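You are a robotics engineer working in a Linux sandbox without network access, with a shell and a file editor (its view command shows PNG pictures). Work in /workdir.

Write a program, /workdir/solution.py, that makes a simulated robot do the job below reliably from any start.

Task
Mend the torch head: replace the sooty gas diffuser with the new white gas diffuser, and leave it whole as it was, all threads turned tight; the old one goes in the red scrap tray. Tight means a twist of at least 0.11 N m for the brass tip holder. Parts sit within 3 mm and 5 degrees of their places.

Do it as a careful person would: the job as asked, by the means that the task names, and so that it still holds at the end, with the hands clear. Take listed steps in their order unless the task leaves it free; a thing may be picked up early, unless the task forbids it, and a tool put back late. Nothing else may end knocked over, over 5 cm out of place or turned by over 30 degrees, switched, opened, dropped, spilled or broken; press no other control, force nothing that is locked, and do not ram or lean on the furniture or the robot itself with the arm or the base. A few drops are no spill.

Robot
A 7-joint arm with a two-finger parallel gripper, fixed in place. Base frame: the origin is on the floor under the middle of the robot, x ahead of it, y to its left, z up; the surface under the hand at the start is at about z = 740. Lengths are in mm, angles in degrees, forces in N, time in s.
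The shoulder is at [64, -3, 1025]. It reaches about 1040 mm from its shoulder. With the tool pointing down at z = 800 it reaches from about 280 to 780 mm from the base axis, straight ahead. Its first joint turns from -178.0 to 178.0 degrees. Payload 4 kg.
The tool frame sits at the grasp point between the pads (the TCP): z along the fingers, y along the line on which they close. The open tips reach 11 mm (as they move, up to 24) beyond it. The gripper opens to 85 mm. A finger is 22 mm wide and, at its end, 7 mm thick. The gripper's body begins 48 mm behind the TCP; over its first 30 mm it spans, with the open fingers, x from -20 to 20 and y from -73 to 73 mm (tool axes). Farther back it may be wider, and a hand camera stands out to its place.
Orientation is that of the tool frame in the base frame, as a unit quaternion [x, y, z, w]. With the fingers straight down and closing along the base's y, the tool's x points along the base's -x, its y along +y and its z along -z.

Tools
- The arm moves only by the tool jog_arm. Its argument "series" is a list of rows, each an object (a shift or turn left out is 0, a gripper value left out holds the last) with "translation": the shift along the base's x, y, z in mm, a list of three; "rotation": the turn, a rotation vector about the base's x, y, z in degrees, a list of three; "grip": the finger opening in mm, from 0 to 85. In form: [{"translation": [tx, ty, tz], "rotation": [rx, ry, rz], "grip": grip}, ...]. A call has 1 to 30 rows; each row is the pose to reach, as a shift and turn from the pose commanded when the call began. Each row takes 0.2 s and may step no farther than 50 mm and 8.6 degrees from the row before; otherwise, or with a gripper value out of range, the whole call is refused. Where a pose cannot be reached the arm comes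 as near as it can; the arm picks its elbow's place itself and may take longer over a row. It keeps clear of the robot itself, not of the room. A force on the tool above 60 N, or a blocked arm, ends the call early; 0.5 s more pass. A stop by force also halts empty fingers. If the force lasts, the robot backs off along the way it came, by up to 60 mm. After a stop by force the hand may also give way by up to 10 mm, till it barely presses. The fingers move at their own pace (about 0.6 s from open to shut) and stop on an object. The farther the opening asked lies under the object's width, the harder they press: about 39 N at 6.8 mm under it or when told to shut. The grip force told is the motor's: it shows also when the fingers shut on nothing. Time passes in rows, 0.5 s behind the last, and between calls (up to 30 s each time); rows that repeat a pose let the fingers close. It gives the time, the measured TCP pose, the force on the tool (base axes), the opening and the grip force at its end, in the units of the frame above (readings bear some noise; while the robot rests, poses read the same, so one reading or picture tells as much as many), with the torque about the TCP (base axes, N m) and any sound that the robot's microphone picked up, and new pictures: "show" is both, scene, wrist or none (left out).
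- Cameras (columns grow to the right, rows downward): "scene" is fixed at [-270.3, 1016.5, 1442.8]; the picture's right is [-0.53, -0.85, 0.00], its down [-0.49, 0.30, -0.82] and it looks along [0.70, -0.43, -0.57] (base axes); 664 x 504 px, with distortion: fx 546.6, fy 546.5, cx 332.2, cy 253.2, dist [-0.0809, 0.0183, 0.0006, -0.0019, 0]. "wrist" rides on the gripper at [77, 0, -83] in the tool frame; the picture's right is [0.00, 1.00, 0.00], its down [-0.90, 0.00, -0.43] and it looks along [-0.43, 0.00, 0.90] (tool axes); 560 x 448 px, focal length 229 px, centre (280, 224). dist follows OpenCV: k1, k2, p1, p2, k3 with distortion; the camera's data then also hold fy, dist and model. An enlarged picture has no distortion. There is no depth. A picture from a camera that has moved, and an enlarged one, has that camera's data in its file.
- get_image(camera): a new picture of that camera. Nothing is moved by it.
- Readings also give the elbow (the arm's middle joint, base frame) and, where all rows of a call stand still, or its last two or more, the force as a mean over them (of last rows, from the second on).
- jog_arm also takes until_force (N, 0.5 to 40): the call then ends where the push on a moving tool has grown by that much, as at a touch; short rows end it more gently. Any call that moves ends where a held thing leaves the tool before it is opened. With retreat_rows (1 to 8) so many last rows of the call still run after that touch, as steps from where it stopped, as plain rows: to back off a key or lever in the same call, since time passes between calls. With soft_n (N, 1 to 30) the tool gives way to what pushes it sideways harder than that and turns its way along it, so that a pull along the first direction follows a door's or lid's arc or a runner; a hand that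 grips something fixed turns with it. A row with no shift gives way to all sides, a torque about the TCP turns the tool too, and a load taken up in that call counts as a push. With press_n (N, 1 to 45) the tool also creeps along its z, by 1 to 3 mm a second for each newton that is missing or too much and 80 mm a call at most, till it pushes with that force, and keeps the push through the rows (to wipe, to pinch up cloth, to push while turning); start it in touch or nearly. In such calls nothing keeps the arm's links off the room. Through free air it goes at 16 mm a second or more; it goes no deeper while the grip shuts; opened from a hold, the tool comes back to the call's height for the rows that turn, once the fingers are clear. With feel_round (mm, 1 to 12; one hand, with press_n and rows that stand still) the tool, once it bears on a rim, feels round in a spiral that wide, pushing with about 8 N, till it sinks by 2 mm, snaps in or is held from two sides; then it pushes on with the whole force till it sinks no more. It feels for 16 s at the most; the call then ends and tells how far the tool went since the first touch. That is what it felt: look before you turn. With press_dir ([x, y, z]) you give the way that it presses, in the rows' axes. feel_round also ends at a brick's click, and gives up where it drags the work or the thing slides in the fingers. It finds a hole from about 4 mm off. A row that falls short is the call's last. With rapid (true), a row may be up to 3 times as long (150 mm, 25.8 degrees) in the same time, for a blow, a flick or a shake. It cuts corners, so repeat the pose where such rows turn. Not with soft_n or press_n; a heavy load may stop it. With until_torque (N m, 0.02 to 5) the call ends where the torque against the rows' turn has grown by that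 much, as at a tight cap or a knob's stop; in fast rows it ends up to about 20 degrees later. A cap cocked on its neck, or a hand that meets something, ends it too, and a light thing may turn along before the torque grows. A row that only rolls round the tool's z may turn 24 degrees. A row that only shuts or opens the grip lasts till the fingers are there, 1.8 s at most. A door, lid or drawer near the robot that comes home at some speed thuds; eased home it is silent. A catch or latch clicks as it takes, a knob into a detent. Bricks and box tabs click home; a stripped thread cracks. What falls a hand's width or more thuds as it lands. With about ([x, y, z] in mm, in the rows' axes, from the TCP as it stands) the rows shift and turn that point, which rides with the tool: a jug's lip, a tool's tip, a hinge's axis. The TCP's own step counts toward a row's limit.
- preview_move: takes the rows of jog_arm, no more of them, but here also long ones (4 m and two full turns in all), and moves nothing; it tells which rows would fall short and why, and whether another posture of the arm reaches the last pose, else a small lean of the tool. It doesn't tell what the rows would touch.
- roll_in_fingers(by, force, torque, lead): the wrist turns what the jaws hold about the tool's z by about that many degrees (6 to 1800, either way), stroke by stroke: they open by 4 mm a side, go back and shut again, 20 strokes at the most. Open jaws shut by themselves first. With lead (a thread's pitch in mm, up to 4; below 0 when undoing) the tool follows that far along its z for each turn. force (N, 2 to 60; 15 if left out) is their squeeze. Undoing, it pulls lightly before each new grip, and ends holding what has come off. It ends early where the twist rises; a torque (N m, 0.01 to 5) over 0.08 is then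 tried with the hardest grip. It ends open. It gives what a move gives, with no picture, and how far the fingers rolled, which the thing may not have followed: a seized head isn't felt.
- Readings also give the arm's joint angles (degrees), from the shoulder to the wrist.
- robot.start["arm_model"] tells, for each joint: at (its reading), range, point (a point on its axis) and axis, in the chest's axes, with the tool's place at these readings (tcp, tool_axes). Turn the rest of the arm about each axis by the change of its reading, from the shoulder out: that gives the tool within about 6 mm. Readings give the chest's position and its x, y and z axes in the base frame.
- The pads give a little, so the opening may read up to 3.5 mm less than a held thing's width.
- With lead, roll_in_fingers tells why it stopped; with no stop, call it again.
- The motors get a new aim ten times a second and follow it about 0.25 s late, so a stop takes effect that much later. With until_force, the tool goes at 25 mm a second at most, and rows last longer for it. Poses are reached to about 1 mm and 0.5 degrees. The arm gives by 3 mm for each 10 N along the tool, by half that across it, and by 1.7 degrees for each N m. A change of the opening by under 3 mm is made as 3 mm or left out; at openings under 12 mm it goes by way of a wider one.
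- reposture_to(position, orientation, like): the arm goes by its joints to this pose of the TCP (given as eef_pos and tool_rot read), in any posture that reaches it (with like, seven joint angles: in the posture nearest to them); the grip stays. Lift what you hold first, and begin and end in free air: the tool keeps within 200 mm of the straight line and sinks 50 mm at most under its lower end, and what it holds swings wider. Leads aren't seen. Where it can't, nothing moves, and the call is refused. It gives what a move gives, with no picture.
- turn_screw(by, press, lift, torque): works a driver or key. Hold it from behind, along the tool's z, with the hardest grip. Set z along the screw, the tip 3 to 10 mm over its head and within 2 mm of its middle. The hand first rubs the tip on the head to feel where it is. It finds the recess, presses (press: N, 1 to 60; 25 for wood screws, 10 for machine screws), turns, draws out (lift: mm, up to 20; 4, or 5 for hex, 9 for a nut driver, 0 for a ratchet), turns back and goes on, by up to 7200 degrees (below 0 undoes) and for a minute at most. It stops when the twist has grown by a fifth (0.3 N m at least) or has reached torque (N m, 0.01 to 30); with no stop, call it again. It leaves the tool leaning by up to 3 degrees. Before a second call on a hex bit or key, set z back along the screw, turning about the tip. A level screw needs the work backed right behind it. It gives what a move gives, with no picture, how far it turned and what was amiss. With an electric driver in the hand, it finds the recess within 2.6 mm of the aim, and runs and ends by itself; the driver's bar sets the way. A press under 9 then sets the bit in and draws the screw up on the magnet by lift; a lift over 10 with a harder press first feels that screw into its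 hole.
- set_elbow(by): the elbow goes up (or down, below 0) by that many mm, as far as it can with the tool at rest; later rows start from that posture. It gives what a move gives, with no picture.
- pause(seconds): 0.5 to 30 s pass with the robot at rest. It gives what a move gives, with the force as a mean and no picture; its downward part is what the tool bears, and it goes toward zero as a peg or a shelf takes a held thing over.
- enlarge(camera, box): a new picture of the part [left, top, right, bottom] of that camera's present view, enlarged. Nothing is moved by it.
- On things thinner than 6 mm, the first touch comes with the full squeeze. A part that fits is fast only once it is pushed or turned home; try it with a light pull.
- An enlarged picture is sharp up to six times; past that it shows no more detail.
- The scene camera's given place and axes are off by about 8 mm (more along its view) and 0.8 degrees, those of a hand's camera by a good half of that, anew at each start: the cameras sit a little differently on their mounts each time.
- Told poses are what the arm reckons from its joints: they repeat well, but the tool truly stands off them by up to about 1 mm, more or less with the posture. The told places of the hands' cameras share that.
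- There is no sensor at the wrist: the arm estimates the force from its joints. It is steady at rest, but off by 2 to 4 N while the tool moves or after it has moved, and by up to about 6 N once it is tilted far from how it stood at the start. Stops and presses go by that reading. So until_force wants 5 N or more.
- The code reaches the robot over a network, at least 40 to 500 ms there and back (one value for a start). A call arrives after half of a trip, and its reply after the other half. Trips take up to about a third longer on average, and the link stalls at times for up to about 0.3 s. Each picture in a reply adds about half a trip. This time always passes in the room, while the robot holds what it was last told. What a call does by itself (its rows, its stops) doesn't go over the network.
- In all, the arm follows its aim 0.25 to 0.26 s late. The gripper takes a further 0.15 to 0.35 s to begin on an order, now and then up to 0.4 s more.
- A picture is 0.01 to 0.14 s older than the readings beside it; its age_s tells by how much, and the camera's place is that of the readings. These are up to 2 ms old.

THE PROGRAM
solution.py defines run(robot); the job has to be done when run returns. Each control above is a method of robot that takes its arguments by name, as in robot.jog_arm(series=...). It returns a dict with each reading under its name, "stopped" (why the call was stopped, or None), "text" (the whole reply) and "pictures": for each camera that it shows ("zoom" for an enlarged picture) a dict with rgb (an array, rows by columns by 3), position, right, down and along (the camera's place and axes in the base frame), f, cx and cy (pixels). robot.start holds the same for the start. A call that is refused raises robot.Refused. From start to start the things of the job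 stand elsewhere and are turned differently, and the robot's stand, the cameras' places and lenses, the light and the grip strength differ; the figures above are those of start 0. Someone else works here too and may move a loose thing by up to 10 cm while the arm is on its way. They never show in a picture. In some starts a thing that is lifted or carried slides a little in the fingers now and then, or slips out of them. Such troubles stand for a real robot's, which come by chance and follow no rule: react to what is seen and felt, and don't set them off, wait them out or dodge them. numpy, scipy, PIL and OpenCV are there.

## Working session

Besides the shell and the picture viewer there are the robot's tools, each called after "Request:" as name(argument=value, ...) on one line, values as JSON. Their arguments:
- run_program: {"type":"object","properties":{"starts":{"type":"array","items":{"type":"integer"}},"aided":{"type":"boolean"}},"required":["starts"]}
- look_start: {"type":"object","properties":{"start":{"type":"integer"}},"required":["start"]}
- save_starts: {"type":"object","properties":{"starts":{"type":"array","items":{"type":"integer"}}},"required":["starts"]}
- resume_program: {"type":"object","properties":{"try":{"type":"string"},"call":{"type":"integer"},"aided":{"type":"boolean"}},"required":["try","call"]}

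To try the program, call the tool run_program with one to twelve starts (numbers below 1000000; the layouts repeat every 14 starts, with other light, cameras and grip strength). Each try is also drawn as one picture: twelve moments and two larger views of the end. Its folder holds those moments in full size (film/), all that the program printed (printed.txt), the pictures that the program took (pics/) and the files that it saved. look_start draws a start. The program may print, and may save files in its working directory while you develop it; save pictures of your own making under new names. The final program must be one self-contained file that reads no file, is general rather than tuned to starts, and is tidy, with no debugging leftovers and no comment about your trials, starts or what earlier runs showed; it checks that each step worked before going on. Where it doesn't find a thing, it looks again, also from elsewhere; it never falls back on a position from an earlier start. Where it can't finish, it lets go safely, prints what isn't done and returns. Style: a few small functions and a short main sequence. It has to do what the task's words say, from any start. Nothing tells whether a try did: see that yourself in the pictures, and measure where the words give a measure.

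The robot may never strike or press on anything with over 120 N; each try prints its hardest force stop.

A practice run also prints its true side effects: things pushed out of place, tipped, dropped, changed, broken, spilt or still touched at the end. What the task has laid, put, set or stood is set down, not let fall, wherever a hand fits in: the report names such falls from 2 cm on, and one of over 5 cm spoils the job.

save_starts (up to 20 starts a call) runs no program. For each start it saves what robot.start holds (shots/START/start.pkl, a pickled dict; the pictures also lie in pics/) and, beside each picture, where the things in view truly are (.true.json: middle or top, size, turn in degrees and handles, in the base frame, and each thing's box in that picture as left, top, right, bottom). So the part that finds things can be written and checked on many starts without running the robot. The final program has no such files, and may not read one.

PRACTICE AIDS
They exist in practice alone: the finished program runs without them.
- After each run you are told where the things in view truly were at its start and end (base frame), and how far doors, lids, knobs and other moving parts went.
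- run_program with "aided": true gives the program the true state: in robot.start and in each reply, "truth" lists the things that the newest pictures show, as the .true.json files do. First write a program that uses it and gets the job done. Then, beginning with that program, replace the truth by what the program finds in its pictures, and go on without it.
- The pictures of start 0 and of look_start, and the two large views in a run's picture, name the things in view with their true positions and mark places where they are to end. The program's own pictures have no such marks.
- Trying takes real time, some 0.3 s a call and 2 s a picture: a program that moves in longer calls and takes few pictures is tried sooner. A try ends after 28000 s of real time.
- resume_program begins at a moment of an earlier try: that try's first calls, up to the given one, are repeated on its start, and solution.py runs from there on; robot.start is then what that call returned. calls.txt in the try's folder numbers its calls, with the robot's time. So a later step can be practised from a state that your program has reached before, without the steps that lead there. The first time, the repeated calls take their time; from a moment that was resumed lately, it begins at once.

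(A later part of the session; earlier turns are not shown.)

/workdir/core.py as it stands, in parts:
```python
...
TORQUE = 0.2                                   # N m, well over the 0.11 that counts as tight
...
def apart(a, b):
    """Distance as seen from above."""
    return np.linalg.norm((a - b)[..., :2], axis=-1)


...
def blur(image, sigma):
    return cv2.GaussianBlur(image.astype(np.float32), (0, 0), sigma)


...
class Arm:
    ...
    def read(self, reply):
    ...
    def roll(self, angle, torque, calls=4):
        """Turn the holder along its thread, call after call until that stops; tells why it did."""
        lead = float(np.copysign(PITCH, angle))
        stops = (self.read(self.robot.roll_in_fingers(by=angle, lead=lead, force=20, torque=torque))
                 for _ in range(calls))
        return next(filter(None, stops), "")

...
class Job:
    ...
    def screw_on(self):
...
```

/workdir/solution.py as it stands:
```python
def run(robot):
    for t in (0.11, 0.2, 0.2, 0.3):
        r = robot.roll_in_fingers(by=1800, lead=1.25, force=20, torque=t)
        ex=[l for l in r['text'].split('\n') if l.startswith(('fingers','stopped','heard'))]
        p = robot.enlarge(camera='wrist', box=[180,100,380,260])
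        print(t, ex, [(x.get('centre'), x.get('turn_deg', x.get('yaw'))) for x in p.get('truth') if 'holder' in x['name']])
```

```bash
cd /workdir && wc -l core.py && sed -n 1,330p core.py
```

```text
916 core.py
"""Mend the torch head: exchange its sooty gas diffuser for the new white one.

All parts are round. Each is spotted by its colour, located by fitting its outline to an
enlarged wrist picture, and looked at again before every grasp and after every release.
Lengths are in mm, angles in degrees, forces in N.
"""
from collections import namedtuple
from contextlib import suppress

import cv2
import numpy as np
from scipy.optimize import least_squares, minimize
from scipy.spatial.transform import Rotation as Rot

X, Y, UP = np.eye(3)

# Colours, as lower and upper bounds on log(R/B), log(R/G) and log brightness against the bench.
BLUE = (-9, -9, -9), (0.2, 0.2, 9)
RED = (1.0, 0.85, -9), (9, 9, 9)
COPPER = (0.62, -9, -9), (9, 0.85, 9)
CHALK = (0.22, -9, 0.05), (0.62, 0.5, 9)
SOOT = (0.3, -9, -9), (0.9, 0.6, -0.6)


class Part(namedtuple("Part", "name colour radius length seat proud hold profile")):
    """A round part.

    seat: height of its foot over the bench when fitted; proud: how far it stands over that
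    before it is pushed or screwed home; hold: height of the finger tips over the foot;
    profile: the corners (radius, height) of its section.
    """

    @property
    def opening(self):
        return 2 * self.radius + 14


BEAD = (6.3, 1.1), (7.3, 0), (9.15, 0), (9.9, 1), (9.9, 21), (9.15, 22), (7.3, 22), (6.3, 20.9)
WHITE = Part("white diffuser", CHALK, 9.9, 22, 82, 0, 4.5, BEAD)
SOOTY = Part("sooty diffuser", SOOT, 9.9, 22, 82, 0, 4.5, BEAD)
HOLDER = Part("tip holder", COPPER, 8.7, 44, 104, 5, 3.5,
              ((5.4, 0.45), (8.7, 0.45), (8.7, 19.1), (5.05, 19.1), (5.05, 35.5), (2.9, 44), (0.6, 44)))
NOZZLE = Part("nozzle", COPPER, 13.7, 80, 70, 6, 28.5,
              ((12.2, 0.5), (13.7, 0.5), (13.7, 58), (9.5, 80), (7.9, 80)))
MOUTH = (9.47, 80), (7.88, 80)                 # the rim of the nozzle
STUD_TOP, PITCH = 113, 1.25                    # the stud that takes the holder
TRAY_RIM, TRAY_FLOOR = 25, 4
BENCH_Z = 740                                  # rough; measured on the nozzle
TIPS = np.array([[-11, 0, 23.5], [11, 0, 23.5]])   # corners of the finger tips, tool frame
WRIST, REACH = 310, (270, 720)                 # wrist behind the TCP, and from the shoulder
OVERLOOK = 205                                 # height of the TCP for a look at the torch head
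STAND_OFF = 65                                 # from the close look to the grasp
TORQUE = 0.2                                   # N m, well over the 0.11 that counts as tight
GOOD_FIT, FAIR_FIT = 0.45, 0.36                # how well an outline has to match a picture
TRIES = 10

# Views of the nozzle's mouth: turn and lean of the hand, and the mouth's place in the tool frame.
SIGHTS = ((0, 0, (0, 0, 110)), (-120, 0, (0, 0, 100)), (-90, 25, (0, 0, 60)), (-60, 0, (0, 0, 35)),
          (0, 0, (60, 70, 60)), (0, 0, (60, -70, 60)), (90, 25, (0, 0, 60)), (120, 0, (0, 0, 35)))

# lean: at the grasp; end_lean: when setting down; next_lean: at the grasp after that;
# hang: height of the TCP over the part's underside when setting down.
Grasp = namedtuple("Grasp", "tcp yaw lean end_lean next_lean hang")


class Place(namedtuple("Place", "part foot axis")):
    """Where a part is."""

    @property
    def middle(self):
        return self.foot + self.axis * self.part.length / 2

    @property
    def upright(self):
        return self.axis[2] > 0.7


class Slipped(Exception):
    """The part left the fingers, or slid down to its narrow end."""


class Stuck(Exception):
    """The job cannot go on."""


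# ---------------------------------------------------------------- geometry

def unit(v):
    return v / np.linalg.norm(v, axis=-1, keepdims=True)


def wrap(angle):
    return (angle + 180) % 360 - 180


def bearing(v):
    return np.degrees(np.arctan2(v[..., 1], v[..., 0]))


def heading(angle):
    return np.array([np.cos(np.radians(angle)), np.sin(np.radians(angle)), 0])


def apart(a, b):
    """Distance as seen from above."""
    return np.linalg.norm((a - b)[..., :2], axis=-1)


def level(points, z):
    return points * [1, 1, 0] + z * UP


def attitude(yaw, lean):
    """Fingers down, the camera towards the yaw, the fingers leaning towards the camera's side."""
    return Rot.from_euler("ZY", [yaw + 180, lean + 180], degrees=True)


def outline(profile, foot, axis, eye):
    """Points and tangents on the edges that a round part shows to an eye."""
    u = unit(np.cross(axis, np.cross(eye - foot + [1e-3, 2e-3, 0], axis)))
    v = np.cross(axis, u)
    out, over = (eye - foot) @ u, (eye - foot) @ axis
    faces = np.diff(profile, axis=0)
    walls = [(*corner, *face) for corner, face in zip(profile, faces) if face[1] > 3]
    points, tangents = [], []
    for i, (r, h) in enumerate(profile):
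        beside = unit(faces[max(i - 1, 0):i + 1])
        if len(beside) == 1 or beside[0] @ beside[1] < 0.9:
            phi = np.linspace(0, 2 * np.pi, int(12 + 4 * r), endpoint=False)[:, None] + 0.05
            phi = phi[(beside[:, 1] * (out * np.cos(phi) - r) > beside[:, 0] * (over - h)).any(1)]
            points.append(h * axis + r * (np.cos(phi) * u + np.sin(phi) * v))
            tangents.append(np.cos(phi) * v - np.sin(phi) * u)
    for r, h, dr, dh in walls:
        cos = (r + dr * (over - h) / dh) / out
        t = (np.arange(dh // 1.5)[:, None] + 0.5) / (dh // 1.5)
        for side in (v, -v) if abs(cos) < 1 else ():
            radial = cos * u + np.sqrt(1 - cos * cos) * side
            points.append((h + dh * t) * axis + (r + dr * t) * radial)
            tangents.append(np.tile(dh * axis + dr * radial, (len(t), 1)))
    points, tangents = np.vstack(points), np.vstack(tangents)
    rays = points + unit(eye - foot - points) * np.array([2, 5, 10, 18])[:, None, None]
    heights, radii = rays @ axis, np.linalg.norm(np.cross(rays, axis), axis=-1)
    shown = np.ones(len(points), bool)
    for r, h, dr, dh in walls:
        t = (heights - h) / dh
        shown &= ~((t > 0) & (t < 1) & (radii < r + dr * t - 0.3)).any(0)
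    return foot + points[shown], unit(tangents[shown])


def hand_points(opening):
    """Points on the surface of the hand and its camera, in the tool frame."""
    pad = opening / 2
    slabs = [(11, pad, 23.5), (11, pad + 7, 23.5), (11, pad + 7, 5), (13, pad + 20, -20),
             (20, 50, -40), (20, 68, -60), (20, 25, -50)]
    points = [(i * x, j * y, z) for x, y, z in slabs for i in (-1, 0, 1) for j in (-1, 1)]
    points += [(x, y, -80) for x in (65, 92) for y in (-45, -22, 0, 22, 45)]
    points += [44 * heading(a) - z * UP for a in range(0, 360, 45) for z in (80, 120, 160, 210)]
    return np.array(points)


# ---------------------------------------------------------------- pictures

def sample(image, pixels):
    """Values of an image at an array of pixels; zero outside it."""
    values = cv2.remap(image, pixels.reshape(-1, pixels.shape[-2], 2).astype(np.float32), None,
                       cv2.INTER_LINEAR)
    return values.reshape(pixels.shape[:-1] + image.shape[2:])


def blur(image, sigma):
    return cv2.GaussianBlur(image.astype(np.float32), (0, 0), sigma)


class Lens:
    """A pinhole camera; mount corrects its told place (mm) and axes (degrees)."""

    def __init__(self, picture, mount):
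        told = np.array([picture["right"], picture["down"], picture["along"]], float)
        self.axes = Rot.from_rotvec(mount[3:], degrees=True).as_matrix().T @ told
        self.eye = picture["position"] + mount[:3] @ told
        self.f = picture["f"]
        self.centre = np.array([picture["cx"], picture["cy"]]) - 0.5

    def project(self, points):
        local = (points - self.eye) @ self.axes.T
        return self.centre + self.f * local[..., :2] / np.maximum(local[..., 2:], 1)

    def at_height(self, pixels, z):
        rays = (pixels - self.centre) / self.f @ self.axes[:2] + self.axes[2]
        return self.eye + rays * (z - self.eye[2]) / np.minimum(rays[..., 2:], -0.05)

    def scale(self, points):
        """Pixels per mm."""
        return self.f / np.maximum((points - self.eye) @ self.axes[2], 1)

    def contour(self, place, profile=None):
        """Pixels and normals of a part's outline."""
        points, tangents = outline(profile or place.part.profile, place.foot, place.axis, self.eye)
        pixels = self.project(points)
        return pixels, unit(self.project(points + 0.01 * tangents) - pixels)[:, ::-1] * [-1, 1]


class View(Lens):
    """A picture, with its colours measured against those of the bench (tint)."""

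    def __init__(self, picture, mount, tint=None):
        super().__init__(picture, mount)
        self.picture, self.rgb, self.tensors = picture, np.asarray(picture["rgb"]), {}
        if picture.get("dist") is not None:
            matrix = np.array([[self.f, 0, self.centre[0]], [0, self.f, self.centre[1]], UP])
            self.rgb = cv2.undistort(self.rgb, matrix, np.array(picture["dist"], float))
        r, g, b = np.log(blur(self.rgb, 0.8) + 8).transpose(2, 0, 1)
        self.tones = np.dstack([r - b, r - g, (r + g + b) / 3])
        if tint is None:
            tint = np.median(self.tones[r - b < min(np.percentile(r - b, 1) + 0.25, -0.08)], axis=0)
        self.tint = tint

    def mask(self, colour):
        return cv2.inRange(self.tones - self.tint, *colour) // 255

    def spots(self, colour, size, z, near=None):
        """Places at height z where a patch of this colour and size stands out, likeliest first."""
        scale = self.scale(self.at_height(self.centre, z))
        mask = self.mask(colour)
        score = blur(mask, 0.25 * size * scale) - blur(mask, size * scale)
        peak = score == cv2.dilate(score, np.ones((int(size * scale) | 1,) * 2))
        peak &= score > 0.03
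        score = (score * (0.1 + blur(self.mask(BLUE), (0.5 * size + 15) * scale)))[peak]
        spots = self.at_height(np.argwhere(peak)[:, ::-1], z)
        if near is not None:
            score = score / (1 + (apart(spots, near) / 100) ** 2)
        return spots[np.argsort(-score)]

    def edges(self, pixels, normals, sigma):
        """How well the picture's edges bear out an outline, from 0 to 1; hue counts more than shading."""
        sigma = round(max(sigma, 0.8), 1)
        if sigma not in self.tensors:
            smooth = blur(np.dstack([np.sqrt(2 * self.rgb.mean(2) + 8), self.tones[..., :2] * [12, 8]]), sigma)
            gx, gy = (cv2.Sobel(smooth, -1, *d, scale=sigma / 8) for d in ((1, 0), (0, 1)))
            self.tensors[sigma] = np.dstack([(a * b).sum(2) for a, b in ((gx, gx), (gx, gy), (gy, gy))])
        xx, xy, yy = np.moveaxis(sample(self.tensors[sigma], pixels), -1, 0)
        nx, ny = normals.T
        across = xx * nx * nx + 2 * xy * nx * ny + yy * ny * ny
        strength = np.maximum(np.sqrt(abs(across)) - np.sqrt(abs(xx + yy - across)), 0)
        return (strength / (strength + 0.4)).mean(-1)

    def silhouette(self, place):
        mask = np.zeros(self.rgb.shape[:2], np.uint8)
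        profile = place.part.profile
        for face in zip(profile, profile[1:]):
            if face[1][1] - face[0][1] > 3:
                ends = ((0, face[0][1]), *face, (0, face[1][1]))
                pixels = self.contour(place, ends)[0]
                cv2.fillConvexPoly(mask, cv2.convexHull(pixels.round().astype(np.int32)), 1)
        return mask

    def coloured(self, place):
        """Does a fair share of a part's silhouette have its colour, and no greater share look white?"""
        inside = self.silhouette(place)
        own, white = ((inside & self.mask(colour)).sum() for colour in (place.part.colour, CHALK))
        return own > 0.15 * inside.sum() and own >= white

    def alone(self, place):
        """The share of bare bench or tray in a band round a part."""
        band = cv2.distanceTransform(1 - self.silhouette(place), cv2.DIST_L2, 3) / self.scale(place.middle)
        return (self.mask(BLUE) | self.mask(RED))[(band > 0) & (band < 10)].mean()


def slide(view, place, reach):
    """Slide a part sideways, up to reach, to where its outline fits best: (fit, place)."""
    scale = view.scale(place.middle)
    steps = np.arange(-reach, reach + 0.1, 1.0) * scale
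    shifts = np.stack(np.meshgrid(steps, steps), -1).reshape(-1, 1, 2)
    pixels, normals = view.contour(place)
    fits = view.edges(pixels + shifts, normals, 0.7 * scale)
    middle = view.at_height(view.project(place.middle) + shifts[fits.argmax(), 0], place.middle[2])
    return fits.max(), place._replace(foot=place.foot + middle - place.middle)


def settle(views, place, shifts, tilts=()):
    """Refine a place along the given shifts of the foot and tilts of the axis: (fit, place)."""
    moves = np.array([[*s, 0, 0, 0] for s in shifts] + [[0, 0, 0, *t] for t in tilts])

    def moved(x):
        return Place(place.part, place.foot + x @ moves[:, :3], unit(place.axis + x @ moves[:, 3:]))

    def misfit(x, sigma):
        return 0.002 * x @ x - np.mean([view.edges(*view.contour(moved(x)), sigma * view.scale(place.middle))
                                        for view in views])

    x = np.zeros(len(moves))
    for sigma in (0.6, 0.3, 0.15):
        simplex = np.vstack([x, x + 2 * sigma * np.eye(len(x))])
        best = minimize(misfit, x, (sigma,), "Nelder-Mead",
                        options=dict(initial_simplex=simplex, xatol=0.03, fatol=1e-3))
        x = best.x
    return -best.fun, moved(x)


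def fit_loose(view, guesses, reach):
    """Where the picture shows a part, near the guessed places or a little higher: (fit, place or None)."""
    best = GOOD_FIT, None
    for _, place in sorted((slide(view, g, reach) for g in guesses), key=lambda s: -s[0])[:3]:
        nearer = 4 * unit(view.eye - place.middle)
        tilts = [] if place.upright else np.array([np.cross(UP, place.axis), 2 * UP]) * 2 / place.part.length
        fit, seen = settle([view], place, [X, Y, nearer], tilts)
        if fit > best[0] and view.coloured(seen):
            rise = seen.middle[2] - place.middle[2]
            middle = seen.middle - (rise < 3) * rise * nearer / nearer[2]
            axis = UP if place.upright else unit(level(seen.axis, 0))
            best = fit, Place(place.part, middle - axis * place.part.length / 2, axis)
    return best


def fit_stacked(views, seat):
    """How high over its seat and how tilted the pictures show a part: (fit, place)."""
    axes = [UP] + [unit(UP + 0.06 * heading(a)) for a in range(0, 360, 45) if seat.part == NOZZLE]
    raised = [Place(seat.part, seat.foot + h * UP, axis) for h in range(-2, 40) for axis in axes]
    place = max(raised, key=lambda p: sum(v.edges(*v.contour(p), 0.7 * v.scale(p.foot)) for v in views))
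    return settle(views, place, [UP], np.array([X, Y]) / seat.part.length)


def fit_mouth(view, foot):
    """A sighting of the nozzle's mouth (picture, pixel, distance), or None."""
    rim = Place(NOZZLE._replace(profile=MOUTH, length=2 * NOZZLE.length), foot, UP)
    rim, depth = slide(view, rim, 14)[1], (rim.middle - view.eye) / 20
    fit, rim = max((settle([view], rim._replace(foot=rim.foot + k * depth), [X, Y, depth])
                    for k in (-1, 0, 1)), key=lambda s: s[0])
    if fit < GOOD_FIT:
        return None
```

```bash
cd /workdir && sed -n 330,640p core.py
```

```text
        return None
    return view.picture, view.project(rim.middle), np.linalg.norm(rim.middle - view.eye)


def resting_places(view, part, spot, bench):
    """The ways in which a part seen at a spot may rest on the bench."""
    ways = [(UP, part.length / 2)] + [(heading(a), part.radius) for a in range(0, 360, 10)]
    return [Place(part, view.at_height(view.project(spot), bench + height) - axis * part.length / 2, axis)
            for axis, height in ways]


def fit_tray(view, bench):
    """The middle of the red tray's floor and the bearing of its long side, or None."""
    mask = cv2.morphologyEx(view.mask(RED), cv2.MORPH_CLOSE, np.ones((5, 5)))
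    for border in cv2.findContours(mask, cv2.RETR_EXTERNAL, cv2.CHAIN_APPROX_SIMPLE)[0]:
        rim = view.at_height(border[:, 0], bench + TRAY_RIM)[:, :2]
        middle, sides, angle = cv2.minAreaRect(rim.astype(np.float32))
        if 65 < min(sides) < 105 and 90 < max(sides) < 135:
            return np.array([*middle, bench + TRAY_FLOOR]), angle + 90 * (sides[1] > sides[0])
    return None


def solve_mount(sightings, foot):
    """The camera's mounting error and the nozzle's foot, from sightings of its mouth."""
    def errors(x):
        mouth, rows = x[6:] + NOZZLE.length * UP, [x[:3] / 6, x[3:6] / 0.5, (x[6:] - foot) / 20]
        for picture, pixel, distance in sightings:
            lens = Lens(picture, x[:6])
            rows.append((lens.project(mouth) - pixel) / lens.scale(mouth) / 0.1)
            rows.append([np.linalg.norm(mouth - lens.eye) - distance])
        return np.concatenate(rows)

    best = least_squares(errors, np.r_[np.zeros(6), foot], loss="soft_l1")
    return best.x[:6], best.x[6:], np.median(abs(best.fun))


class Ground:
    """The clear bench, as a picture from above shows it."""

    def __init__(self, view):
        self.view, self.clear = view, view.mask(BLUE)

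    def remove(self, place):
        self.clear |= cv2.dilate(self.view.silhouette(place), np.ones((7, 7)))

    def room(self, spots):
        """How far the bench is clear around spots on it."""
        framed = np.pad(self.clear[1:-1, 1:-1], 1)
        pixels = sample(cv2.distanceTransform(framed, cv2.DIST_L2, 5), self.view.project(spots))
        return pixels / self.view.scale(spots)


# ---------------------------------------------------------------- the arm

class Arm:
    """Moves, grips and wrist pictures. Any call raises Slipped if the hold on a part changes."""

    def __init__(self, robot):
        self.robot, self.held, self.width = robot, None, 0
        self.mount, self.tint = np.zeros(6), None
        self.read(robot.start)
        joints = np.array(robot.start["arm_model"]["point"])
        self.shoulder = level(joints[0], joints[1, 2]) + robot.start["chest position"]
        self.first = robot.start["pictures"]["wrist"], self.pos, self.rot

    def read(self, reply):
        self.reply, self.pos = reply, np.array(reply["eef_pos"], float)
        self.rot = Rot.from_quat(reply["tool_rot"])
        side = self.rot.apply(Y)
        self.yaw = bearing(side) + 90
        self.lean = np.degrees(np.arcsin(np.clip(self.rot.apply(X)[2], -1, 1)))
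        stopped = reply["stopped"] or ""
        before, self.width = self.width, reply["gripper_width"]
        if self.held and ("left the tool" in stopped or self.width < max(before - 2.5, 3)):
            self.held = self.held if self.width > 3 else None
            raise Slipped
        return stopped

    def jog(self, rows, **options):
        return self.read(self.robot.jog_arm(series=rows, **options))

    def grip(self, opening):
        self.jog([{"grip": float(opening)}])

    def roll(self, angle, torque, calls=4):
        """Turn the holder along its thread, call after call until that stops; tells why it did."""
        lead = float(np.copysign(PITCH, angle))
        stops = (self.read(self.robot.roll_in_fingers(by=angle, lead=lead, force=20, torque=torque))
                 for _ in range(calls))
        return next(filter(None, stops), "")

    def shift(self, way, step=40, **options):
        """Go straight by way; tells why that stopped early."""
        calls = int(np.linalg.norm(way) / step / 29) + 1
        count = int(np.linalg.norm(way) / step / calls) + 1
        rows = [{"translation": (way / calls * (i + 1) / count).tolist()} for i in range(count)]
        for _ in range(calls):
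            stopped = self.jog(rows, **options)
            if stopped:
                return stopped
        return ""

    def rows_to(self, pos, yaw, lean):
        """Rows to a pose, turning the way round that keeps the last joint within its range."""
        swing = wrap(bearing(pos - self.shoulder) - bearing(self.pos - self.shoulder))
        joint = self.reply["joint angles"][6] - swing
        turn = wrap(joint + yaw - self.yaw) - joint
        error = (attitude(self.yaw, self.lean) * self.rot.inv()).as_rotvec(degrees=True)
        angle = np.hypot(turn, lean - self.lean) + np.linalg.norm(error)
        count = int(max(np.linalg.norm(pos - self.pos) / 40, angle / 7.8)) + 1
        rows = []
        for f in np.arange(1, count + 1) / count:
            rot = attitude(self.yaw + f * turn, self.lean + f * (lean - self.lean))
            rot = rot * attitude(self.yaw, self.lean).inv() * Rot.from_rotvec(f * error, degrees=True)
            rows.append({"translation": (f * (pos - self.pos)).tolist(),
                         "rotation": rot.as_rotvec(degrees=True).tolist()})
        return rows

    def move(self, pos, yaw, lean=0):
        """Go through free air to a pose; tells whether it was reached."""
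        for _ in range(5):
            rows = self.rows_to(pos, yaw, lean)[:21]
            if self.jog(rows + rows[-1:]):
                return False
            askew = np.degrees((attitude(yaw, lean) * self.rot.inv()).magnitude())
            if np.linalg.norm(pos - self.pos) < 1.8 and askew < 1:
                return True
        return np.linalg.norm(pos - self.pos) < 3 and askew < 2

    def outward(self, pos):
        return bearing(pos - self.shoulder)

    def untwist(self, height):
        """Go up and into a plain posture if the first joint has turned far from the hand's direction."""
        yaw = float(self.outward(self.pos))
        if abs(self.reply["joint angles"][0] - yaw) > 40 and not self.held:
            self.shift(max(height - self.pos[2], 0) * UP)
            pos = level(self.shoulder + 400 * heading(yaw), height)
            with suppress(self.robot.Refused):
                self.read(self.robot.reposture_to(position=pos.tolist(), like=[yaw, 15, 0, 85, 0, 80, 0],
                                                  orientation=attitude(yaw, 0).as_quat().tolist()))

    def look(self):
        view = View(self.robot.get_image(camera="wrist")["pictures"]["wrist"], self.mount)
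        self.tint = view.tint
        return view

    def zoom(self, point, radius):
        """An enlarged picture of what lies within radius of a point."""
        picture, pos, rot = self.first
        since = self.rot * rot.inv()
        now = {key: since.apply(picture[key]) for key in ("right", "down", "along")}
        now["position"] = self.pos + since.apply(picture["position"] - pos)
        lens = Lens({**picture, **now}, self.mount)
        size = np.array(picture["rgb"].shape[1::-1])
        box = size // 56 * int(np.clip(112 * radius * lens.scale(point) / size[1], 10, 56))
        corner = np.clip(lens.project(point) - box / 2, 0, size - box).astype(int)
        reply = self.robot.enlarge(camera="wrist", box=[*corner.tolist(), *(corner + box).tolist()])
        return View(reply["pictures"]["zoom"], self.mount, self.tint)


# ---------------------------------------------------------------- the job

class Job:
    def __init__(self, robot):
        self.robot, self.arm = robot, Arm(robot)
        self.bench, self.torch = BENCH_Z, None
        self.ground = self.tray = self.grasp = None
        self.places, self.misses = {}, []
        self.tight = self.fell = False

    # ---- getting about

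    def safe_height(self):
        tops = [(p.foot + p.axis * p.part.length)[2] for p in self.places.values()]
        return max([self.bench + STUD_TOP, *tops]) + 25 + (self.grasp.hang if self.arm.held else 20)

    def rise(self):
        if self.arm.pos[2] < self.safe_height() - 3:
            self.arm.shift((self.safe_height() - self.arm.pos[2]) * UP, step=20)

    def travel(self, pos, yaw, lean=0):
        """Go over everything on the bench to a pose above pos."""
        self.rise()
        self.arm.untwist(self.bench + 350)
        return self.arm.move(level(pos, max(pos[2], self.safe_height())), yaw, lean)

    def lower(self, floor):
        """Lower the held part gently to a touch; tells how much sooner than at the floor that came."""
        due = floor + self.grasp.hang
        if self.arm.pos[2] < due + 22 or not self.arm.shift((due + 20 - self.arm.pos[2]) * UP, until_force=8):
            self.arm.shift((floor + 5 - self.arm.pos[2]) * UP, step=3, until_force=6)
        return self.arm.pos[2] - due

    # ---- finding things

    def survey(self, spot):
        """Look down on a spot from high over it, leaning out if it is far."""
        yaw, far = self.arm.outward(spot), apart(spot, self.arm.shoulder) - 15
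        near = np.clip(far, 300, 570)
        lean = np.degrees(np.arctan2(max(far - near, 0), 300))
        self.travel(level(self.arm.shoulder + near * heading(yaw), self.bench + 300), yaw, lean)
        self.ground = Ground(self.arm.look())
        return self.ground.view

    def leads(self, last, colour, size, height):
        """Where to look: where a thing last was, where the scene camera suggests, then all around."""
        if last is not None:
            yield last
        scene = View(self.robot.get_image(camera="scene")["pictures"]["scene"], np.zeros(6))
        spots = scene.spots(colour, size, self.bench + height)
        yield from spots[apart(spots, self.arm.shoulder) < 900][:3]
        centre = next(p for p in (last, self.torch, self.arm.first[1]) if p is not None)
        for reach in (130, 300):
            for angle in (90, -90, 0, 180, 45, -45, 135, -135):
                spot = centre + reach * heading(self.arm.outward(centre) + angle)
                if 300 < apart(spot, self.arm.shoulder) < 850:
                    yield spot

    def posts(self, part):
        """Foot and height of the torch head and of the other parts that stand upright."""
        others = [(p.foot, p.part.length) for p in self.places.values() if p.upright and p.part != part]
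        return [] if self.torch is None else [(self.torch, STUD_TOP), *others]

    def credible(self, view, place, fit):
        """A post can pass for a part behind it; off the bare bench, so can other things in a poor fit."""
        for foot, length in self.posts(place.part):
            heights = foot[2] + length * np.linspace(0.2, 1, 5)[:, None]
            if apart(view.at_height(view.project(place.middle), heights), foot).min() < 12:
                return False
        fit -= 0.03 * sum(apart(miss.tcp, place.middle) < 50 for miss in self.misses)
        return fit + view.alone(place) / 2 > (0.58 if place.upright else 0.88)

    def search(self, part, last, height, ways):
        """Yield matches for a part whose middle is about at height; ways tells how it may rest."""
        for lead in self.leads(last, part.colour, part.length, height):
            spots = self.survey(lead).spots(part.colour, part.length, self.bench + height, lead)
            for spot in spots[apart(spots, lead) < 220][:6]:
                view = self.arm.zoom(spot, part.length / 2 + 25)
                fit, place = fit_loose(view, ways(view, spot), 8 + part.length / 6)
                if place and self.credible(view, place, fit):
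                    yield place
                    break
        raise Stuck(f"the {part.name} is nowhere to be seen")

    def sight_nozzle(self, guess):
        """Sight the nozzle from all sides, which fixes the camera's mount: its foot, or None."""
        foot, sightings = guess, []
        for turn, lean, aim in SIGHTS:
            yaw, mouth = self.arm.outward(foot) + turn, foot + NOZZLE.length * UP
            self.arm.move(mouth - attitude(yaw, lean).apply(aim), yaw, lean)
            sighting = fit_mouth(self.arm.zoom(mouth - 15 * UP, 36), foot)
            if sighting:
                sightings.append(sighting)
                self.arm.mount, foot, error = solve_mount(sightings, guess)
        if len(sightings) > 4 and error < 1.5:
            return foot
        self.arm.mount = np.zeros(6)
        return None

    def find_torch(self):
        matches = self.search(NOZZLE, None, NOZZLE.seat + 40,
                              lambda view, spot: [Place(NOZZLE, spot - 40 * UP, UP)])
        feet = (self.sight_nozzle(match.foot) for match in matches)
        foot = next(foot for foot in feet if foot is not None)
        self.bench = foot[2] - NOZZLE.seat
        self.torch = level(foot, self.bench)
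        self.places = {p: Place(p, self.torch + p.seat * UP, UP) for p in (NOZZLE, HOLDER, SOOTY)}

    def find_tray(self):
        for lead in self.leads(self.tray and self.tray[0], RED, 90, TRAY_RIM):
            self.tray = fit_tray(self.survey(lead), self.bench)
            if self.tray:
                return
        raise Stuck("the scrap tray is nowhere to be seen")

    def find_all(self):
        self.find_torch()
        self.find_tray()
        self.locate(WHITE)
        self.survey(self.torch)

    def inspect_torch(self, part):
        """The place of a part on the torch head as seen from two sides, or None if it is not on it."""
        seat, views = Place(part, self.torch + part.seat * UP, UP), []
        for turn in (80, 0):
            self.travel(self.torch + OVERLOOK * UP, self.arm.outward(self.torch) + turn)
            views.append(self.arm.zoom(seat.middle + 8 * UP, part.length * 0.35 + 22))
        fit, place = fit_stacked(views, seat)
        return place if fit > FAIR_FIT and views[-1].coloured(place) else None

    def locate(self, part):
        """Look for a part on the torch head if it was last near that, else on the bench."""
        last = self.places.get(part)
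        place = last and apart(last.foot, self.torch) < 40 and self.inspect_torch(part)
        if not place:
            place = next(self.search(part, last and last.middle, part.radius,
                                     lambda view, spot: resting_places(view, part, spot, self.bench)))
        self.places[part] = place
        return place

    def on_torch(self, place):
        return apart(place.foot, self.torch) < 5 and place.foot[2] > self.bench + 50

    def aside(self, place):
        return apart(place.middle, self.torch) > 60

    def seated(self, place):
        """Is the part home on the torch head? One that fell there is set on anew."""
        home = apart(place.middle, self.torch) < 2.3 and place.foot[2] < self.bench + place.part.seat + 2.6
        return self.on_torch(place) and home and not self.fell and (self.tight or place.part != HOLDER)
```

```bash
cd /workdir && sed -n 640,930p core.py
```

```text
        return self.on_torch(place) and home and not self.fell and (self.tight or place.part != HOLDER)

    def in_tray(self, place):
        """Is the part in the tray? One that fell in is set down anew, if it can be taken."""
        self.tray = fit_tray(self.ground.view, self.bench) or self.tray
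        offset = Rot.from_euler("z", -self.tray[1], degrees=True).apply(place.middle - self.tray[0])
        return (abs(offset) < [48, 36, 20]).all() and not (self.fell and len(self.misses) < 3)

    # ---- choosing how to hold and where to put

    def awkwardness(self, part, tcps, yaw, lean):
        """For each TCP, how badly the hand would fit there among the things and within reach."""
        rot = attitude(yaw, lean)
        points = tcps[:, None] + rot.apply(hand_points(part.opening))
        crowding = np.clip(1 - self.ground.room(level(points, self.bench)) / 10, 0, 1)
        cost = (crowding * np.exp((self.bench - points[..., 2]) / 35)).sum(1) / 3
        for foot, length in self.posts(part):
            cost += (np.maximum(32 - apart(points, foot), 0) * (points[..., 2] < foot[2] + length + 10)).sum(1) / 4
        wrists = [tcp - rot.apply(back * UP) for tcp in (tcps, level(tcps, self.safe_height() + 30))
                  for back in (WRIST, WRIST + STAND_OFF)]
        spans = np.linalg.norm(wrists - self.arm.shoulder, axis=-1)
        turn = abs(wrap(yaw - self.arm.outward(tcps)))
        spare = np.minimum(spans.min(0) - REACH[0], 2 * (REACH[1] - spans.max(0)))
        cost += (turn / 180) ** 2 + np.maximum(60 - spare, 0) / 35
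        return cost + 1000 * ((spare < 0) | (turn > 160 - abs(lean)))

    def choose_grasp(self, place):
        """The least awkward grasp; one that leaves the part upright in an upright hand if it can be."""
        if place.upright:
            options = [(yaw, lean, lean, 0, lean and 3 + lean / 20)
                       for yaw in range(0, 360, 15) for lean in (0, 20, 35, 50)]
        else:
            top, relaid = bearing(place.axis), bool(self.grasp and self.grasp.next_lean)
            options = [(top + 180, 55, -35, 0, 0), (top, -35, 55, 0, 0)]
            options += [(yaw, lean, lean, later, 2.5 + 4 * relaid + abs(lean) / 20)
                        for yaw, later in ((top + 180, 55), (top, -35)) for lean in (0, 25, -25, 45)]
        ranked = []
        for yaw, lean, end_lean, next_lean, cost in options:
            grasp = grasp_on(place, Grasp(None, yaw, lean, end_lean, next_lean, None))
            cost = cost if place.part != SOOTY else abs(lean) / 20
            cost += self.awkwardness(place.part, grasp.tcp[None], yaw, lean)[0]
            cost += 6 * sum(abs(wrap(yaw - miss.yaw)) < 25 and lean == miss.lean
                            for miss in self.misses if apart(miss.tcp, grasp.tcp) < 20)
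            ranked.append((cost, grasp))
        cost, grasp = min(ranked, key=lambda r: r[0])
        if cost > 1000:
            raise Stuck(f"the {place.part.name} is out of reach")
        return grasp

    def choose_spot(self, part):
        """A roomy spot nearby, and a yaw, to set the held part down and to take it up again."""
        steps = np.arange(-300, 301, 20)
        spots = level(self.arm.pos, self.bench) + [x * X + y * Y for x in steps for y in steps]
        room = self.ground.room(spots)
        roomy = room >= min(30, room.max())
        spots, room = spots[roomy], room[roomy]
        base = apart(spots, self.arm.pos) / 150 + np.maximum(75 - room, 0) / 10
        base += np.maximum(130 - apart(spots, self.torch), 0) / 20
        base += np.maximum(30 - self.ground.room((spots + level(self.arm.pos, self.bench)) / 2), 0) / 15
        base += np.maximum(apart(spots, self.arm.shoulder) - 570, 0) / 20
        tcps, yaws = spots + self.grasp.hang * UP, range(0, 360, 20)
        cost = [base + sum(self.awkwardness(part, tcps, yaw, lean)
                           for lean in {self.grasp.end_lean, self.grasp.next_lean}) for yaw in yaws]
        i, j = np.unravel_index(np.argmin(cost), np.shape(cost))
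        return tcps[j], yaws[i]

    # ---- taking and releasing

    def close_on(self, part, grasp):
        """Shut the fingers and, if they have the part, draw it back the way they came."""
        self.arm.grip(0)
        if not -4.5 < self.arm.width - 2 * part.radius < 3:
            self.arm.grip(part.opening)
            return False
        self.arm.held, self.grasp, self.misses, self.fell = part, grasp, [], False
        del self.places[part]
        self.arm.shift(self.arm.rot.apply(-16 * UP), step=4)
        return True

    def take_from_torch(self, place):
        part, yaw = place.part, self.arm.outward(self.torch)
        grasp = grasp_on(place._replace(axis=UP), Grasp(None, yaw, 0, 0, 0, None))
        self.arm.grip(part.opening)
        if not self.travel(grasp.tcp, yaw) or self.arm.shift(grasp.tcp - self.arm.pos, until_force=8):
            return False
        return (part != HOLDER or self.unscrew()) and self.close_on(part, grasp)

    def unscrew(self):
        """Undo the holder; tells whether it came off, if need be by a light pull."""
        self.tight = False
        if "come off" in self.arm.roll(-1800, 2 * TORQUE):
            return True
        self.arm.grip(0)
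        if not self.arm.shift(8 * UP, step=1, until_force=10):
            return True
        self.arm.grip(HOLDER.opening)
        return False

    def take_from_bench(self, place):
        """Go to a stand-off, look at the part from there, and take it where it is seen to be."""
        part = place.part
        self.ground.remove(place)
        grasp = self.choose_grasp(place)
        self.misses.append(grasp)
        back = attitude(grasp.yaw, grasp.lean).apply(-STAND_OFF * UP)
        self.arm.grip(60)
        if (not self.travel(grasp.tcp + back, grasp.yaw, grasp.lean)
                or self.arm.shift(grasp.tcp + back - self.arm.pos, until_force=8)):
            return False
        resting = place._replace(foot=level(place.foot, self.bench + (not place.upright) * part.radius))
        seen = fit_loose(self.arm.zoom(place.middle, part.length / 2 + 20), [place, resting], 10)[1]
        if not seen:
            return False
        grasp = grasp_on(seen, grasp)
        self.arm.grip(part.opening)
        self.arm.move(grasp.tcp + back, grasp.yaw, grasp.lean)
        self.arm.shift(grasp.tcp - self.arm.pos, step=5, until_force=7)
        if np.linalg.norm(grasp.tcp - self.arm.pos) < 8 and self.close_on(part, grasp):
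            return True
        self.arm.shift(grasp.tcp + back - self.arm.pos, step=10)
        return False

    def let_go(self):
        part, self.arm.held = self.arm.held, None
        self.note_here(part)
        self.arm.grip(part.opening)

    def note_here(self, part):
        self.places[part] = Place(part, level(self.arm.pos, self.bench), UP)

    # ---- what is done with a held part

    def park(self):
        """Set the part down on the bench; an early touch is either a thing in the way or a slide."""
        for _ in range(4):
            tcp, yaw = self.choose_spot(self.arm.held)
            if self.travel(tcp, yaw, self.grasp.end_lean):
                early = self.lower(self.bench)
                if early < 15:
                    return self.let_go()
                self.grasp = self.grasp._replace(hang=self.grasp.hang + early)
            self.rise()
            self.ground = Ground(self.arm.look())
        self.lower(self.bench)
        self.let_go()

    def scrap(self):
        """Set the part down in the tray, looking on the way whether that is still there."""
        for _ in range(4):
            middle, angle = self.tray
            yaw = self.arm.outward(middle)
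            self.travel(middle, yaw + wrap(2 * (angle + 90 - yaw)) / 2)
            view = self.arm.look()
            tray = fit_tray(view, self.bench)
            if tray and apart(tray[0], self.arm.pos) < 8 and self.lower(middle[2]) < 18:
                return self.let_go()
            spots = view.spots(RED, 90, middle[2])
            self.tray = tray or (spots[0] if len(spots) else middle, angle)
        self.ground = Ground(view)
        self.park()
        self.find_tray()

    def caught(self):
        """Does the torch head keep the held part from moving sideways?"""
        before, way = self.arm.pos, self.arm.rot.apply(6 * Y)
        self.arm.shift(way, step=2)
        moved = apart(self.arm.pos, before)
        self.arm.shift(-way, step=2)
        return moved < 4

    def feel_on(self):
        """Lower the part over the torch head, feeling for the way if it snags; tells whether it went on."""
        part = self.arm.held
        due = self.bench + part.seat + part.proud + self.grasp.hang
        if not self.travel(self.torch, self.arm.outward(self.torch)):
            return False
        for _ in range(4):
            self.arm.shift((due - 15 - self.arm.pos[2]) * UP, step=4, until_force=6)
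            if self.arm.pos[2] < due + 11 and (part != HOLDER or self.caught()):
                return True
            if not self.arm.jog([{}, {}], press_n=8, feel_round=5):
                self.arm.jog([{}] * 5, soft_n=1)
        return False

    def slip_on(self):
        if not self.feel_on():
            return self.park()
        self.let_go()

    def push_on(self):
        """Push the nozzle home, then once more with the fingers across, which sets it straight."""
        if not self.feel_on():
            return self.park()
        self.arm.shift(-35 * UP, step=2, until_force=22)
        self.arm.move(level(self.torch, self.arm.pos[2]), self.arm.yaw)
        self.let_go()
        if self.arm.move(self.torch + (NOZZLE.seat + self.grasp.hang) * UP, self.arm.yaw + 90):
            self.arm.grip(0)
            self.arm.shift(-12 * UP, step=2, until_force=15)
            self.arm.move(level(self.torch, self.arm.pos[2]), self.arm.yaw)
            self.arm.grip(NOZZLE.opening)

    def screw_on(self):
        if not self.feel_on():
            return self.park()
        self.arm.held = None
        self.note_here(HOLDER)
        self.arm.roll(120, TORQUE, calls=1)
        self.arm.move(self.torch + (HOLDER.seat + HOLDER.proud + self.grasp.hang) * UP, self.arm.yaw)
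        self.tight = "torque asked for" in self.arm.roll(1800, TORQUE)

    def bring(self, part, deliver, arrived):
        """Take a part and deliver it, again and again until it is seen to have arrived."""
        self.misses = []
        for _ in range(TRIES):
            try:
                if self.arm.held:
                    self.park()
                place = self.locate(part)
                if arrived(place):
                    return
                if (self.take_from_torch if self.on_torch(place) else self.take_from_bench)(place):
                    ready = part == SOOTY or self.grasp.lean == self.grasp.next_lean == 0
                    (deliver if ready else self.park)()
            except Slipped:
                self.after_slip(part)
        raise Stuck(f"the {part.name} would not go where it belongs")

    def after_slip(self, part):
        """A part still held hangs lower now; one that fell has to come to rest."""
        if self.arm.held:
            self.grasp = self.grasp._replace(hang=part.length + 20)
        else:
            self.fell = True
            self.note_here(part)
            self.arm.grip(part.opening)
            self.robot.pause(seconds=3)

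    def clear_hand(self):
        """Set down whatever is held, and raise the hand."""
        while self.arm.held:
            with suppress(Slipped):
                self.park()
        self.arm.shift(max(self.bench + 260 - self.arm.pos[2], 0) * UP)


def grasp_on(place, grasp):
    """Complete a grasp: the TCP that has the finger tips low on the part, yet clear of the bench."""
    rot, part = attitude(grasp.yaw, grasp.lean), place.part
    tips = rot.apply(TIPS)
    along = part.hold - min(tips @ place.axis)
    if place.upright:
        return grasp._replace(tcp=place.foot + along * UP - level(rot.apply(15 * UP), 0), hang=along)
    over = 2.5 - min(tips @ UP)
    tcp = place.foot + along * place.axis + (over - part.radius) * UP
    return grasp._replace(tcp=tcp, hang=over if grasp.end_lean == grasp.lean else along)


def run(robot):
    job = Job(robot)
    steps = [
        ("find the torch, the tray and the white diffuser", job.find_all),
        ("pull off the nozzle", lambda: job.bring(NOZZLE, job.park, job.aside)),
        ("unscrew the tip holder", lambda: job.bring(HOLDER, job.park, job.aside)),
        ("put the sooty diffuser in the tray", lambda: job.bring(SOOTY, job.scrap, job.in_tray)),
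        ("fit the white diffuser", lambda: job.bring(WHITE, job.slip_on, job.seated)),
        ("screw the tip holder tight", lambda: job.bring(HOLDER, job.screw_on, job.seated)),
        ("push the nozzle home", lambda: job.bring(NOZZLE, job.push_on, job.seated)),
    ]
    try:
        while steps:
            steps[0][1]()
            steps.pop(0)
        print("The torch head is mended.")
    except (Stuck, robot.Refused) as why:
        print(f"Stopped: {why}. Not done: {'; '.join(name for name, _ in steps)}.")
    job.clear_hand()
```

```bash
cd /workdir && cp core.py core_v3.py && python3 - <<'EOF'
s=open('core.py').read()
def rep(a,b):
    global s
    assert s.count(a)==1,(a,s.count(a))
    s=s.replace(a,b)
rep('''            smooth = blur(np.dstack([np.sqrt(2 * self.rgb.mean(2) + 8), self.tones[..., :2] * [12, 8]]), sigma)
''','''            shading, hue = np.sqrt(2 * self.rgb.mean(2) + 8), self.tones[..., :2] * [12, 8]
            smooth = blur(np.dstack([shading, hue]), sigma)
''')
rep('''            cost += (np.maximum(32 - apart(points, foot), 0) * (points[..., 2] < foot[2] + length + 10)).sum(1) / 4
''','''            beside = points[..., 2] < foot[2] + length + 10
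            cost += (np.maximum(32 - apart(points, foot), 0) * beside).sum(1) / 4
''')
rep('''    def screw_on(self):
        if not''','''    def screw_on(self):
        """Start the holder on its thread and run it down; it is tight if it bears the torque twice."""
        if not''')
rep('''        self.tight = "torque asked for" in self.arm.roll(1800, TORQUE)
''','''        self.tight = all("torque asked for" in self.arm.roll(1800, TORQUE) for _ in range(2))
''')
open('core.py','w').write(s)
EOF
awk 'length>110{print FILENAME": "FNR": "length}' core.py; python3 -m pyflakes core.py 2>&1 | head; python3 -c "import ast;ast.parse(open('core.py').read())"; grep -n "truth\|open(\|print(" core.py; cp core.py solution.py; ls runs 2>/dev/null | tail -3; ls
```

```text
python3.13: No module named pyflakes
916:        print("The torch head is mended.")
918:        print(f"Stopped: {why}. Not done: {'; '.join(name for name, _ in steps)}.")
033_start96
033_start97
034_start88
bench.pkl
bench.py
bench_build.py
body.py
cal1.py
cal2.py
cal3.py
col.py
collect.py
collect2.py
core.py
core_v1.py
core_v2.py
core_v3.py
data.py
dev.py
drops.py
dv.py
ed.py
lg.sh
lib0.py
mont.py
mounts.pkl
mounts2.pkl
ov.py
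pics
prof.py
prof2.py
reg.py
reg2.py
runs
samples.py
sep.pkl
sep.py
shots
sol_dev.py
solution.py
start0
t_scene.py
t_scene2.py
trayshift.py
v
var.py
vis.py
```

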